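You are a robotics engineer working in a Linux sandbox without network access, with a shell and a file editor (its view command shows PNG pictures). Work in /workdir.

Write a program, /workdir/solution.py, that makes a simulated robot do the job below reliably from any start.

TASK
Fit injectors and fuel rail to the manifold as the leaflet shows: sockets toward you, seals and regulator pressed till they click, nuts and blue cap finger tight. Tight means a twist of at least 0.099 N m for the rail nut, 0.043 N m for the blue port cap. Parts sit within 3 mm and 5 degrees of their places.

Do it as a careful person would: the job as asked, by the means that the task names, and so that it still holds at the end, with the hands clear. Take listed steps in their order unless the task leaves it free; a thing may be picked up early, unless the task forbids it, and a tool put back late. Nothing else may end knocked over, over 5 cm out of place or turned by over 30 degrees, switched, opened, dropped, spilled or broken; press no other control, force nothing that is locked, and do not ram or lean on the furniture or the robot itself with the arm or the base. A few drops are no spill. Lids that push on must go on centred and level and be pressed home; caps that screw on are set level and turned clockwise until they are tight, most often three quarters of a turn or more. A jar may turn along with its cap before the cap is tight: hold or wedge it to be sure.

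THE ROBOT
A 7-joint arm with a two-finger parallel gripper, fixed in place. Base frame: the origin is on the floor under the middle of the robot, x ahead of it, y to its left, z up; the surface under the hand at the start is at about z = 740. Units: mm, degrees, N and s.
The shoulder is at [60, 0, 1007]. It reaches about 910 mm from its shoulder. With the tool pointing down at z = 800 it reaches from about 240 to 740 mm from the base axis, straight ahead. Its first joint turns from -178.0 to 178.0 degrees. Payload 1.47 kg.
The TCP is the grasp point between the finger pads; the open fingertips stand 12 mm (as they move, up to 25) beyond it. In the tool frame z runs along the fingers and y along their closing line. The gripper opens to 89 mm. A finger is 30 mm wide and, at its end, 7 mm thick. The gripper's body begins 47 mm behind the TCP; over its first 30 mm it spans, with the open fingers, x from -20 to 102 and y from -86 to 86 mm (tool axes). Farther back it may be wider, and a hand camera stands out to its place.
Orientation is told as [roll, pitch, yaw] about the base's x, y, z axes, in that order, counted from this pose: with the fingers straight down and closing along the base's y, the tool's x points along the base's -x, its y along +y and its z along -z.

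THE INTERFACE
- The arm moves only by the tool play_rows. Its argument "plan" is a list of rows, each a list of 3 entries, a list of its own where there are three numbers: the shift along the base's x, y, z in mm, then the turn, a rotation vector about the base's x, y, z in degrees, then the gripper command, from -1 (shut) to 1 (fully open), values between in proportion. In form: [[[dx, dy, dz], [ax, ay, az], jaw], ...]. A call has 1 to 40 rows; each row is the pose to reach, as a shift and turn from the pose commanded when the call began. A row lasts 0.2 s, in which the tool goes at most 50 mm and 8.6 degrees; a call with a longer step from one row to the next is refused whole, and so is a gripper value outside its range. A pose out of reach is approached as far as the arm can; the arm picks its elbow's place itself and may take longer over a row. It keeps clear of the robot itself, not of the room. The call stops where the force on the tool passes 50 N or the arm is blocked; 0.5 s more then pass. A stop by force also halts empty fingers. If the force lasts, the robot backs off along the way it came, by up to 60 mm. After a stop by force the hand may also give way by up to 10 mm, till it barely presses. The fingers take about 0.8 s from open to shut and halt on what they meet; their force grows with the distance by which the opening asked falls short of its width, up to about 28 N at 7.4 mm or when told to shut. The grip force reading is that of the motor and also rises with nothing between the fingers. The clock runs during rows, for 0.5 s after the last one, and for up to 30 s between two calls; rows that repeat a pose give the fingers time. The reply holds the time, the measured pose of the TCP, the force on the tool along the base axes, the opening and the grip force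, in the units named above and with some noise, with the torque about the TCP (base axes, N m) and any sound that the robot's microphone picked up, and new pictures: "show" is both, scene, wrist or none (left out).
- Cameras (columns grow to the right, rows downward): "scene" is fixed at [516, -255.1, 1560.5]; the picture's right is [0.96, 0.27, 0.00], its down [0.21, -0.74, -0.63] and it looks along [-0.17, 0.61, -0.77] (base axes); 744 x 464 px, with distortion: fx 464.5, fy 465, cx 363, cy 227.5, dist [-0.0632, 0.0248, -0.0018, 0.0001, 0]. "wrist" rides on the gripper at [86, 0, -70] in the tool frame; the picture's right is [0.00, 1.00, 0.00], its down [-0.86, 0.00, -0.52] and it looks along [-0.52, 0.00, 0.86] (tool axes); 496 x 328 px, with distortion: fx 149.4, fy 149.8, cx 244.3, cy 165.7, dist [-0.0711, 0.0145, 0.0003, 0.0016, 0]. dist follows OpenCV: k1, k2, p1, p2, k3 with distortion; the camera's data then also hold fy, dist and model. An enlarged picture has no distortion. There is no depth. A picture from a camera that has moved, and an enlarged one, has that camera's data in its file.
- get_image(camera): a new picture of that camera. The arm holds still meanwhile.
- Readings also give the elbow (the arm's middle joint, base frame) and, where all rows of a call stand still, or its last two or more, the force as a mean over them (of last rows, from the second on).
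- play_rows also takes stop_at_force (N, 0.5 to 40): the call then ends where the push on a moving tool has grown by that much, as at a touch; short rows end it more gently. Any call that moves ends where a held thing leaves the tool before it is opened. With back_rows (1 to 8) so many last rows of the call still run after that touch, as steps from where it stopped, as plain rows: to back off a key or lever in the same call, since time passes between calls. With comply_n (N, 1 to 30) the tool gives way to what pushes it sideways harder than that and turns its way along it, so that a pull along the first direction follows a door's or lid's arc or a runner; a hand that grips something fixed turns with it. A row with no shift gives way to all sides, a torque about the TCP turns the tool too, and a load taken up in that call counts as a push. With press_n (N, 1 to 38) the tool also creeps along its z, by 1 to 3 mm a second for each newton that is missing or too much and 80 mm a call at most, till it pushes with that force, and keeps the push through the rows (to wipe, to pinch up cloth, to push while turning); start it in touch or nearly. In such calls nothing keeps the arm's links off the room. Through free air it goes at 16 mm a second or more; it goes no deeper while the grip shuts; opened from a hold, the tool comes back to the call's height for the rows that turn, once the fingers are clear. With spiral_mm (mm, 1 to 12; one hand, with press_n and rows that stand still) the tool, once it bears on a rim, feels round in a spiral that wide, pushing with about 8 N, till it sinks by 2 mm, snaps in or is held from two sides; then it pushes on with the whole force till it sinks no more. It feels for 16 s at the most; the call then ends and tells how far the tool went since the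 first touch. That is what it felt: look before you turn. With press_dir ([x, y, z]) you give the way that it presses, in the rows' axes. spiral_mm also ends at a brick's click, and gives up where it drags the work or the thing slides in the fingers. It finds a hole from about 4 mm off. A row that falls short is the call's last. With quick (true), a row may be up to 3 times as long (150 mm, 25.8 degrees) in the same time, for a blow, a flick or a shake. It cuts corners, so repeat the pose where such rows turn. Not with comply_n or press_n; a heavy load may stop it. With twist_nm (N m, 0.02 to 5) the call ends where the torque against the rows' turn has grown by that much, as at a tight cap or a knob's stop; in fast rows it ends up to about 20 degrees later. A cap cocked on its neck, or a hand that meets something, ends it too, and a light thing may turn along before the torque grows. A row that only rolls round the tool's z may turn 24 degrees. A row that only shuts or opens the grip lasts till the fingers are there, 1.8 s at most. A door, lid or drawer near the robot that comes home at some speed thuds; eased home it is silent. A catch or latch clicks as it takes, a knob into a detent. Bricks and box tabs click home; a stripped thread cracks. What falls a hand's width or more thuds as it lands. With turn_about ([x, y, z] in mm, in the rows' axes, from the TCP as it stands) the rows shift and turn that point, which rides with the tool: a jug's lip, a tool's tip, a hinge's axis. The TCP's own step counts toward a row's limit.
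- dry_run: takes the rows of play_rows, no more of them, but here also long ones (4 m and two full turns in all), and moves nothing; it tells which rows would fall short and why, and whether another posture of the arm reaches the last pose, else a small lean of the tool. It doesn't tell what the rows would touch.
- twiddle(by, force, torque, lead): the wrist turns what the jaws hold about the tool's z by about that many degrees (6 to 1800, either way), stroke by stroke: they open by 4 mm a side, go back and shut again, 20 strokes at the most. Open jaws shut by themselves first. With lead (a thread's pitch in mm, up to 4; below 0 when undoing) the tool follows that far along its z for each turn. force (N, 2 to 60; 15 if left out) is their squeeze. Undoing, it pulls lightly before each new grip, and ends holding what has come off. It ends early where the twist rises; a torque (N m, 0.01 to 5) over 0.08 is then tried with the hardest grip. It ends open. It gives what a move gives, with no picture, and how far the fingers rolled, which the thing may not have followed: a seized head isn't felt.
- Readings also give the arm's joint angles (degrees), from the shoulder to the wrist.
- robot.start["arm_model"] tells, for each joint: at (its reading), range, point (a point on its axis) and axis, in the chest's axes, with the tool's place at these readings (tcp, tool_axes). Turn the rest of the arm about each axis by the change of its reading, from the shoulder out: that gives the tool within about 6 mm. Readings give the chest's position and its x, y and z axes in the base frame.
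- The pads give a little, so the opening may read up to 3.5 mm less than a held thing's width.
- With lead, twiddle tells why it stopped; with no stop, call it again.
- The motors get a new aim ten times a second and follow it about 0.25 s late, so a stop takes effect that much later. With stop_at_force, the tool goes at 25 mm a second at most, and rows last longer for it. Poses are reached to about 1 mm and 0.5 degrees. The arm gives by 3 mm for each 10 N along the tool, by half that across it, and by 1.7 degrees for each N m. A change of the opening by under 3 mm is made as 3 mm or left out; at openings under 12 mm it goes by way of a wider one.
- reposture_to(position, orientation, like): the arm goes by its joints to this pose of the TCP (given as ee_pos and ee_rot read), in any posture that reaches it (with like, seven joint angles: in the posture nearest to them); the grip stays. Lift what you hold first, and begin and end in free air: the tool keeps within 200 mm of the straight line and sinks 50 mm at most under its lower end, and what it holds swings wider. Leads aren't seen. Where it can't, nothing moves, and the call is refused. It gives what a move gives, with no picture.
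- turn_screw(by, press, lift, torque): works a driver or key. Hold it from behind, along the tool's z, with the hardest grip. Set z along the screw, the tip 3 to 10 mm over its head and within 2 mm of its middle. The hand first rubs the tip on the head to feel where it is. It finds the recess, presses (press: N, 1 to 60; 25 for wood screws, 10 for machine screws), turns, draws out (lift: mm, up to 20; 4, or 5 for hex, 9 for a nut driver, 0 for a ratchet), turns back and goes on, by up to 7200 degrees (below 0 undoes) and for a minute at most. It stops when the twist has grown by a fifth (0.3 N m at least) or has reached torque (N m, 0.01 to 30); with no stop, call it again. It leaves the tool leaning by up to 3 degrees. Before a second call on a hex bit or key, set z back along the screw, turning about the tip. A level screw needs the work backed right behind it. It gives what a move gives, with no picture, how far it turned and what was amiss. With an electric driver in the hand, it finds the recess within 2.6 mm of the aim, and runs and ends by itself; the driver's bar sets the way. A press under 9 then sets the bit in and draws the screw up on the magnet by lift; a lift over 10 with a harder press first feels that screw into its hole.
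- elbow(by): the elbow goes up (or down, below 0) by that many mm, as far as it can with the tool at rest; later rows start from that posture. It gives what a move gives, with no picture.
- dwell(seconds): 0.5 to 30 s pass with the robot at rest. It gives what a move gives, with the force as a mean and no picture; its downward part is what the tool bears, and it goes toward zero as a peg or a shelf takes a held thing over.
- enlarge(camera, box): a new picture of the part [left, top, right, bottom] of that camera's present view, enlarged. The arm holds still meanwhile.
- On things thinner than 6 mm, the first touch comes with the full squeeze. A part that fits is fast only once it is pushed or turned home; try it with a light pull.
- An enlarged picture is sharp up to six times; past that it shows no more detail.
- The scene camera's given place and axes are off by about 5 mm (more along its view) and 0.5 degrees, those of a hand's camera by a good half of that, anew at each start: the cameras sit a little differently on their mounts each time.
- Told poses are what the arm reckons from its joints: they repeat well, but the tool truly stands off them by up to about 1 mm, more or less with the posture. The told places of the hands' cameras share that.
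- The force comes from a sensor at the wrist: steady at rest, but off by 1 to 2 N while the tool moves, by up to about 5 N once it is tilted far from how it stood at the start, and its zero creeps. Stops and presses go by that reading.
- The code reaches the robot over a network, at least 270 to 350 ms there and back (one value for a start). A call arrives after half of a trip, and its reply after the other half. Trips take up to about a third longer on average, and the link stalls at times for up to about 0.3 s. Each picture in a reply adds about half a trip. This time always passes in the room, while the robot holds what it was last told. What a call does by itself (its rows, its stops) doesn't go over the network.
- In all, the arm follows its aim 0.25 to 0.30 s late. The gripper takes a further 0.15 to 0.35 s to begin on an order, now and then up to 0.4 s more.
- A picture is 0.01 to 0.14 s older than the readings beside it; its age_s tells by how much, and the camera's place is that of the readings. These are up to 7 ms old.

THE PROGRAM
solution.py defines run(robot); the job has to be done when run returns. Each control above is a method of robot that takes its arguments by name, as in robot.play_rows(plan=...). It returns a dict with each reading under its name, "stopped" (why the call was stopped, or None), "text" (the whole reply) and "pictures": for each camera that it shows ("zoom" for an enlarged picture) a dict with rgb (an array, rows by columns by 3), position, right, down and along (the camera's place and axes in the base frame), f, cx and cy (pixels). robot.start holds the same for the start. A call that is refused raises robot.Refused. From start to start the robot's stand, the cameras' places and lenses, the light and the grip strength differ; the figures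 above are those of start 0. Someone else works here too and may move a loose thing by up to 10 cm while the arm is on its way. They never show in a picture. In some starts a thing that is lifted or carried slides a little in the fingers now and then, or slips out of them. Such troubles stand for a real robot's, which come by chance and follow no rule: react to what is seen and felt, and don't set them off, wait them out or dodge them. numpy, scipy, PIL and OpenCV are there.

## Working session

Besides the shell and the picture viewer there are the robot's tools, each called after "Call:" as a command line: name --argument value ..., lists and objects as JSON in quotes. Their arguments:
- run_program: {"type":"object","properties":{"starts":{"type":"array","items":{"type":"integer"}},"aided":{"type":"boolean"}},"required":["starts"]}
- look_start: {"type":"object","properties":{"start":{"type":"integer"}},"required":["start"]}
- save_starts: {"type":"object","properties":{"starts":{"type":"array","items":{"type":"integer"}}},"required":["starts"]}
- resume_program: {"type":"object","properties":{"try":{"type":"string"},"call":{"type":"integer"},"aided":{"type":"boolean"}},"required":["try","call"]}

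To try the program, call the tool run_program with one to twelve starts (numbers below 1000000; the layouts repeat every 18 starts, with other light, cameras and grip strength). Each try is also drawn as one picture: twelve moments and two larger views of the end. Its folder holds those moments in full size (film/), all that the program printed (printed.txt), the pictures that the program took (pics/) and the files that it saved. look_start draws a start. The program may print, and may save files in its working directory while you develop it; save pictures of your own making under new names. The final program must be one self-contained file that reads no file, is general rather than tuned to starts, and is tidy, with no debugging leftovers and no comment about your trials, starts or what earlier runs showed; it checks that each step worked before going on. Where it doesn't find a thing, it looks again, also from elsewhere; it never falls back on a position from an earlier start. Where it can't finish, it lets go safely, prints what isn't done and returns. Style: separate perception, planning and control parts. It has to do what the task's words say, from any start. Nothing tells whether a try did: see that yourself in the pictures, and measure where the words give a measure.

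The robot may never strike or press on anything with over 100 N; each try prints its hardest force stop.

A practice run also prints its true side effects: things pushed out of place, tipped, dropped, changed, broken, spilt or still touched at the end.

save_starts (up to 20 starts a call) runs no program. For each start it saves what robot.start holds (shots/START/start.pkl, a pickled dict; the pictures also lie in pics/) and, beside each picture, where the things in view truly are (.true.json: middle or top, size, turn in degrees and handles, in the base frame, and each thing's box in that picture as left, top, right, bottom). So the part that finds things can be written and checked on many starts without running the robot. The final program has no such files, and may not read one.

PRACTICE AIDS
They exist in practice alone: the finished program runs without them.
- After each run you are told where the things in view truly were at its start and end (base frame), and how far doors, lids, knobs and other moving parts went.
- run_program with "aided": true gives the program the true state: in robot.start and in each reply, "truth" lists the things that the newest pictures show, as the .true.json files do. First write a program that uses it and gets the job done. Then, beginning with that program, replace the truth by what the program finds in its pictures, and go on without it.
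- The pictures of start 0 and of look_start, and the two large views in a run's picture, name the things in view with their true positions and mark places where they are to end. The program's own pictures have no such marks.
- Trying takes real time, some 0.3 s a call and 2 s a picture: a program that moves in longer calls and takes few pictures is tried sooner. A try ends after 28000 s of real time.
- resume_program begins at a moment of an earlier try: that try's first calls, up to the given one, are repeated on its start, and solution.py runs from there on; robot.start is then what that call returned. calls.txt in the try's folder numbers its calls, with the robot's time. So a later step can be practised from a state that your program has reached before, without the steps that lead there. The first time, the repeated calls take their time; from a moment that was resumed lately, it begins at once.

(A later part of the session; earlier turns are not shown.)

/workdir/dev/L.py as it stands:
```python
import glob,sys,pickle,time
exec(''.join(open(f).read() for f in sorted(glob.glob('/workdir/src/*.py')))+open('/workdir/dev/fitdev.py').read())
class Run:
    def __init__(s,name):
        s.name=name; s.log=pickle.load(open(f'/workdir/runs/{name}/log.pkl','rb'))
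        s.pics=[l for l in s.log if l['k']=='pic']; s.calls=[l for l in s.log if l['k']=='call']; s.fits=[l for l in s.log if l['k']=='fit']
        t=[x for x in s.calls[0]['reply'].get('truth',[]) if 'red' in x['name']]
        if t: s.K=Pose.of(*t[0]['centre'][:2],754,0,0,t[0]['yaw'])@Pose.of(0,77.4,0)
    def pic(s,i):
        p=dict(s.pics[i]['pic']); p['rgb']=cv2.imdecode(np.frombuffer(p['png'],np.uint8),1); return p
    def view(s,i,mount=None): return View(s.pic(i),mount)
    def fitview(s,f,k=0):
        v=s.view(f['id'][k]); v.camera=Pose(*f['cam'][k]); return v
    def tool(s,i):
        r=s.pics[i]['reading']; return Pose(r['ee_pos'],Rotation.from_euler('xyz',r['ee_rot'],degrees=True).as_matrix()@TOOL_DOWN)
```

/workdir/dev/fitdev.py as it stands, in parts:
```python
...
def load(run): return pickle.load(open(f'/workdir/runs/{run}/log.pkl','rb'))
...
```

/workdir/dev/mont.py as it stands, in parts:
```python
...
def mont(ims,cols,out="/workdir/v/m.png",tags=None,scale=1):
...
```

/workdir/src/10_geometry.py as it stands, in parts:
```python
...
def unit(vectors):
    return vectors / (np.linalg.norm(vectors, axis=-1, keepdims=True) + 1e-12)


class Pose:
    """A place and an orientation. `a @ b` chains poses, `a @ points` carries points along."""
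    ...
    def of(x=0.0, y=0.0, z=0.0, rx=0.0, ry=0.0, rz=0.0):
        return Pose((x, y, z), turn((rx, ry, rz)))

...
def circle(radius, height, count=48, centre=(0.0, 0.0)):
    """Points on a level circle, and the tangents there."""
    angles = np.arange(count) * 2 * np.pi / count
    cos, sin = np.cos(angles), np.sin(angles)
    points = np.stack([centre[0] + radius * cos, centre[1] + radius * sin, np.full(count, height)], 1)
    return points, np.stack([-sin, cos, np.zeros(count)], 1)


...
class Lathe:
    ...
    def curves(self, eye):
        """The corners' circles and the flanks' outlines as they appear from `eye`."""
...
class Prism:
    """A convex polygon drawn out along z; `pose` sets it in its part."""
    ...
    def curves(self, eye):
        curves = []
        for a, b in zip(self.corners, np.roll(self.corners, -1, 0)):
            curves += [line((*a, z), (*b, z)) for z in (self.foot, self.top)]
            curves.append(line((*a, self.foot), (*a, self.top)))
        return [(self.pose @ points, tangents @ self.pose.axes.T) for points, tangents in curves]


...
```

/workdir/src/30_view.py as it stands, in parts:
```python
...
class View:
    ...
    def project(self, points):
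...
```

```bash
cd /workdir; sed -n 1,71p dev/lib0.py | cut -c1-220; cat dev/e8.py dev/e9.py dev/e6.py | cut -c1-220; python - <<'E'
import json
for t in json.load(open('/workdir/start0/pics/000_scene.true.json')) if __import__('os').path.exists('/workdir/start0/pics/000_scene.true.json') else []: print(t)
E
ls shots/0 shots/0/pics
```

```text
import numpy as np, cv2, pickle
from scipy.spatial.transform import Rotation as Rot
np.set_printoptions(suppress=True,precision=2,linewidth=200)
R0=np.diag([-1.,1,-1])
def rz(a): return Rot.from_euler('z',a,degrees=True).as_matrix()
def rot_of(e): return Rot.from_euler('xyz',e,degrees=True).as_matrix()@R0
def eul_of(R): return Rot.from_matrix(R@R0).as_euler('xyz',degrees=True)
def project(pic,P):
    d=np.atleast_2d(P)-pic['position']
    z=d@pic['along']; x=d@pic['right']/z; y=d@pic['down']/z
    if pic.get('dist') is not None:
        k1,k2,p1,p2,k3=pic['dist']; r=x*x+y*y; s=1+k1*r+k2*r*r+k3*r**3
        x,y=x*s+2*p1*x*y+p2*(r+2*x*x),y*s+p1*(r+2*y*y)+2*p2*x*y
    return np.stack([pic['cx']+pic['f']*x,pic['cy']+pic.get('fy',pic['f'])*y],1)
class A:
    def __init__(s,robot,kit=None):
        s.r=robot; s.last=robot.start; s.jaw=1.0; s.log=[]
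        if kit is None:
            rail=[t for t in robot.start['truth'] if 'fuel rail' in t['name']][0]
            kit=(rail['centre'][0],rail['centre'][1],rail['yaw'])
        s.o=np.array([kit[0],kit[1],754.]); s.ky=kit[2]
    def K(s,x,y,z): return s.o+rz(s.ky)@np.array([x,y,z],float)
    def toK(s,p): return rz(s.ky).T@(np.array(p)-s.o)
    def ori(s,psi,tilt=0,roll=0): return rz(s.ky+psi-180)@R0@Rot.from_euler('yx',[tilt,roll],degrees=True).as_matrix()
    @property
    def p(s): return np.array(s.last['ee_pos'])
    @property
    def R(s): return rot_of(s.last['ee_rot'])
    def show(s,tag=''):
        l=s.last
        print(tag,'t',l['time'],'K',s.toK(s.p),'rot',l['ee_rot'],'F',l['ft_force'],'T',l['torque'],'w',l['grip_width'],l['grip_force'],'|',' / '.join(x[:230] for x in l['text'].split('\n') if x.split(':')[0] not in('join
    def rows(s,plan,**kw):
        s.last=s.r.play_rows(plan=[[list(map(float,a)),list(map(float,b)),float(c)] for a,b,c in plan],**kw); return s.last
    def go(s,p,R=None,step=40,**kw):
        d=np.array(p)-s.p; w=np.zeros(3) if R is None else Rot.from_matrix(R@s.R.T).as_rotvec(degrees=True)
        n=int(max(1,np.ceil(np.linalg.norm(d)/step),np.ceil(np.linalg.norm(w)/8)))
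        return s.rows([(d*(i+1)/n,w*(i+1)/n,s.jaw) for i in range(n)]+([] if kw else [(d,w,s.jaw)]),**kw)
    def grip(s,width):
        s.jaw=float(np.clip(width/89*2-1,-1,1)); return s.rows([([0]*3,[0]*3,s.jaw)])
    def wristcam(s):
        R=s.R; return dict(position=s.p+R@[86,0,-70],right=R@[0,1,0],down=R@[-.8562,0,-.5167],along=R@[-.5167,0,.8562],f=149.4,fy=149.8,cx=244.3,cy=165.7,dist=[-0.0711,0.0145,0.0003,0.0016,0])
    def zoom(s,P,mag=6,tag='',cam='wrist'):
        c=s.wristcam() if cam=='wrist' else s.scene()
        W,H=(496,328) if cam=='wrist' else (744,464)
        u,v=project(c,P)[0]; w,h=W/mag/2,H/mag/2
        u=np.clip(u,w,W-w); v=np.clip(v,h,H-h)
        r=s.r.enlarge(camera=cam,box=[float(u-w),float(v-h),float(u+w),float(v+h)])
        s.log.append(dict(tag=tag,pic=r['pictures']['zoom'],p=s.p,R=s.R,P=np.array(P),w=s.last['grip_width'],truth=r.get('truth'),j=s.last['joint angles']))
        return r['pictures']['zoom']
    def scene(s):
        if not hasattr(s,'sc'): s.sc=s.r.get_image(camera='scene')['pictures']['scene']
        return s.sc
    def full(s,tag=''):
        r=s.r.get_image(camera='wrist')
        s.log.append(dict(tag=tag,pic=r['pictures']['wrist'],p=s.p,R=s.R,w=s.last['grip_width'],truth=r.get('truth'),j=s.last['joint angles']))
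    def save(s): pickle.dump(s.log,open('log.pkl','wb'))
    def home(s,psi=90):
        p=s.K(0,30,320); az=np.degrees(np.arctan2(p[1],p[0]-60))
        s.last=s.r.reposture_to(position=list(map(float,p)),orientation=list(map(float,eul_of(s.ori(psi)))),like=[az,0,0,100,0,80,az-s.ky-psi]); s.show('home')

    def tr(s,name):
        r=s.r.get_image(camera='wrist')
        for t in r.get('truth',[]):
            if any(n in t['name'] for n in name.split('|')): print('   ',t['name'],s.toK(t['centre']),t['yaw']-s.ky,t['tilt'],t['size'])
    def down(s,z,f=5,step=2.,**kw):
        d=s.toK(s.p)[2]-z; n=min(40,int(np.ceil(d/step)))
        s.rows([([0,0,-d*(i+1)/n],[0,0,0],s.jaw) for i in range(n)],stop_at_force=f,**kw); s.show('down')
    def g(s,x,y,z,psi): s.go(s.K(x,y,z),s.ori(psi))
    def hold(s,n=3,**kw): s.rows([([0]*3,[0]*3,s.jaw)]*n,**kw)
def resumed(robot,jaw):
    a=A(robot,(342,233,-61)); a.last=robot.dwell(seconds=.5); a.jaw=jaw/89*2-1; return a
def run(robot):
    a=resumed(robot,0); Z=np.zeros(3)
    def tw(**kw):
        a.last=robot.twiddle(**kw); a.show('tw'); print(a.last['text'].split('chest axes')[1][-900:]); print(a.last['joint angles'])
    for i in range(4):
        tw(by=720,force=15,torque=0.15,lead=1.25); a.zoom(a.K(84,104,150),6,'tw'); a.tr('nut')
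        if 'twist' in a.last['text']: break
    a.jaw=26/89*2-1; a.hold(1); a.g(84.3,104.3,230,90); a.zoom(a.K(84,104,150),6,'done')
    a.grip(50); a.g(262.3,153,230,90); a.g(262.3,153,100,90); a.zoom(a.K(262,153,30),5,'reg'); a.zoom(a.K(262,153,30),6,'reg','scene')
    a.down(48); a.grip(0); a.show('grip'); a.g(262.3,153,100,90); a.show('lift'); a.g(262.3,153,240,90); a.zoom(a.p+a.R@[0,0,25],4,'held'); a.zoom(a.p+a.R@[0,0,25],6,'held','scene')
    a.g(137,77.8,240,90); a.g(137,77.8,212,90); a.zoom(a.K(137,78,160),5,'hover'); a.zoom(a.K(137,78,160),6,'hover','scene')
    a.save()
def run(robot):
    a=resumed(robot,0); Z=np.zeros(3)
    def tw(**kw):
        a.last=robot.twiddle(**kw); a.show('tw')
    a.g(135.2,78,212,90); a.hold(); a.zoom(a.K(135,78,160),4,'hover')
    a.down(175,5,1.); a.tr('regul'); a.zoom(a.p+a.R@[0,0,20],4,'touch')
    for f in (8,15,22,30,38):
        a.hold(5,press_n=f); a.show(f'press{f}')
        if 'heard' in a.last['text']: break
    a.tr('regul'); a.zoom(a.p+a.R@[0,0,20],4,'pressed')
    a.grip(50); a.show('open'); a.g(135.2,78,240,90); a.tr('regul|red'); a.zoom(a.K(135,78,170),5,'done'); a.zoom(a.K(135,78,170),6,'done','scene')
    a.g(110,60,250,90); a.zoom(a.K(135,78,170),6,'done'); a.g(135.2,140,230,90); a.zoom(a.K(135,78,170),6,'done side')
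    a.g(257.7,62.5,240,90); a.grip(30); a.g(257.7,62.5,62,90); a.hold(); a.zoom(a.K(257.7,62.5,8),6,'cap'); a.tr('cap'); a.down(30); a.grip(0); a.show('grip')
    a.g(257.7,62.5,240,90); a.show('lift'); a.zoom(a.p+a.R@[0,0,22],6,'held'); a.g(-136.3,77.8,240,90); a.g(-136.3,77.8,205,90); a.hold(); a.zoom(a.K(-136,78,158),6,'hover'); a.down(170,4,1.); a.zoom(a.K(-136,78,158),6,'
    for i in range(4):
        tw(by=720,force=15,torque=0.065,lead=1.0); a.zoom(a.K(-136,78,155),6,'tw'); a.tr('cap')
        if 'twist' in a.last['text']: break
    a.jaw=30/89*2-1; a.hold(1); a.g(-136.3,77.8,230,90); a.zoom(a.K(-136,78,155),6,'done'); a.zoom(a.K(-136,78,155),6,'done','scene')
    a.save()
def run(robot):
    a=resumed(robot,34); Z=np.zeros(3)
    def g2(x,y,z,psi):
        a.g(x,y,z,psi)
    seats={0:(-125.3,78.3,180),2:(42.1,77.8,180),3:(125.9,77.6,0)}
    for n,i in enumerate((0,2,3)):
        x,y,psi=seats[i]; sy=29.2+50*(n+1)
        a.g(*a.toK(a.p)[:2],230,90); a.g(-206.7,sy,230,0); a.g(-206.7,sy,60,0); a.zoom(a.K(-207,sy,6),6,'seal'); a.down(30.5); a.grip(18); a.show('grip')
        a.g(-206.7,sy,230,0); a.g(x,y,230,90); a.g(x,y,230,psi); a.g(x,y,105,psi); a.zoom(a.K(x,y,66),5,'hover'); a.down(85)
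        a.grip(32); a.g(x,y,105,psi); a.grip(0); a.down(90)
        for f in (10,20,30,38):
            F=np.array(a.last['ft_force']); F[2]=0
            a.rows([(F*0.15*1.5,Z,a.jaw)]*5,press_n=f); a.show(f'press{f}')
            if 'snap' in a.last['text']: break
        p=a.p; a.rows([([0,0,30],Z,a.jaw)]*2); print('lift',a.p-p); a.grip(34)
        a.zoom(a.K(x,y,66),6,'done')
    for n,i in enumerate((0,2,3)):
        x,y,psi=seats[i]; sy=29.2+50*(n+1)
        a.g(*a.toK(a.p)[:2],230,90); a.g(-263.8,sy,230,90); a.g(-263.8,sy,110,90); a.zoom(a.K(-264,sy,45),5,'inj'); a.down(63); a.grip(0); a.show('grip')
        a.g(-263.8,sy,240,90); a.g(x,y,240,90); a.g(x,y,145,90); a.zoom(a.K(x,y,90),4,'hover'); a.down(110,6); a.grip(34)
        a.g(x,y,200,90); a.zoom(a.K(x,y,100),5,'done')
    for (x,y),sy in zip(((-83.5,104.8),(84.3,104.0)),(128.3,178.3)):
        a.g(*a.toK(a.p)[:2],230,90); a.g(205.2,sy,230,90); a.g(205.2,sy,70,90); a.zoom(a.K(205,sy,15),6,'spacer'); a.down(39); a.grip(0); a.show('grip')
        a.g(205.2,sy,230,90); a.g(x,y,230,90); a.g(x,y,205,90); a.zoom(a.K(x,y,160),5,'hover'); a.down(135,6); a.grip(30)
        a.g(x,y,220,90); a.zoom(a.K(x,y,130),5,'done')
    a.tr('inj|spacer|manif')
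    a.save()
shots/0:
pics
start.pkl

shots/0/pics:
000_scene.json
000_scene.png
000_scene.true.json
000_wrist.json
000_wrist.png
000_wrist.true.json
```

```bash
cd /workdir; cat > /tmp/a.py <<'E'
exec(open('/workdir/dev/L.py').read())
import json
R=Run('013_start0'); v=R.view(0)
def on(px,f):
    return least_squares(lambda p: np.r_[v.project(R.K@p)-px,f(p)],[0,200,0]).x
a=on((422,157),lambda p:p[2]+14); b=on((543,303),lambda p:p[2]+14); d=unit(b-a)
print(a,b,on((492,68),lambda p:(p-a)@d),on((650,186),lambda p:(p-b)@d))
print([t for t in R.calls[0]['reply']['truth'] if 'manif' in t['name'] or 'red' in t['name'] or 'regul' in t['name']])
print(R.calls[2]['reply'].keys()); print(R.calls[2]['reply']['text'])
# manifold bulk
m=np.load('/workdir/dev/m_2.npy'); R=Run('013_start2')
ims=[]
for i in (16,19,22,21):
    v=R.view(i,Pose.of(*m[:6])); im=v.rgb.copy()
    for box in (Prism.box((-152,152),(-32,98),(0,62)),Prism.box((-166,166),(30,98),(0,70)),Prism.box((-278,-250),(-64,116),(0,18)),Prism.box((240,284),(53,97),(0,13))):
        for pts,_ in box.curves(None):
            for u in v.project(R.K@pts[::3]): cv2.circle(im,tuple(int(round(x)) for x in u),0,(255,0,255))
    ims.append(im)
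mont(ims,2,scale=1.5)
E
python /tmp/a.py
```

```text
[-338.28  196.19  -14.  ] [134.84 302.81 -14.  ] [-375.42  360.99  201.64] [109.61 414.77 273.59]
[{'name': 'red fuel rail', 'centre': [342.0, 233.0, 777.0], 'size': [312.0, 50.0, 46.0], 'yaw': -61.0, 'tilt': 0, 'foot_top_z': [754.0, 800.0]}, {'name': 'pressure regulator', 'centre': [603.0, 78.0, 780.0], 'size': [35.0, 35.0, 48.0], 'yaw': -61.0, 'tilt': 0, 'foot_top_z': [756.0, 804.0]}]
dict_keys(['stopped', 'text', 'time', 'ee_pos', 'ee_rot', 'ft_force', 'mean force', 'torque', 'grip_width', 'grip_force', 'joint angles', 'elbow', "joints allow a turn about the tool's z of", 'chest position', 'chest axes', 'truth'])
time: 6.7
ee_pos: [357.7, 242.8, 1033.8]
ee_rot: [0.3, -0.1, -152.0]
ft_force: [-0.1, 0.0, 0.1]
mean force: [-0.11, -0.06, 0.08]
torque: [-0.01, -0.03, 0.0]
grip_width: 88.8
grip_force: 0.0
joint angles: [39.4, -18.2, 0.0, 124.3, -0.3, 74.1, 11.4]
elbow: [28.1, -25.9, 1301.9]
joints allow a turn about the tool's z of: [170.0, -250.0]
chest position: [0.1, -0.0, 1007.1]
chest axes: [[1.0, 0.0, 0.0], [0.0, 1.0, 0.0], [0.0, 0.0, 1.0]]
```

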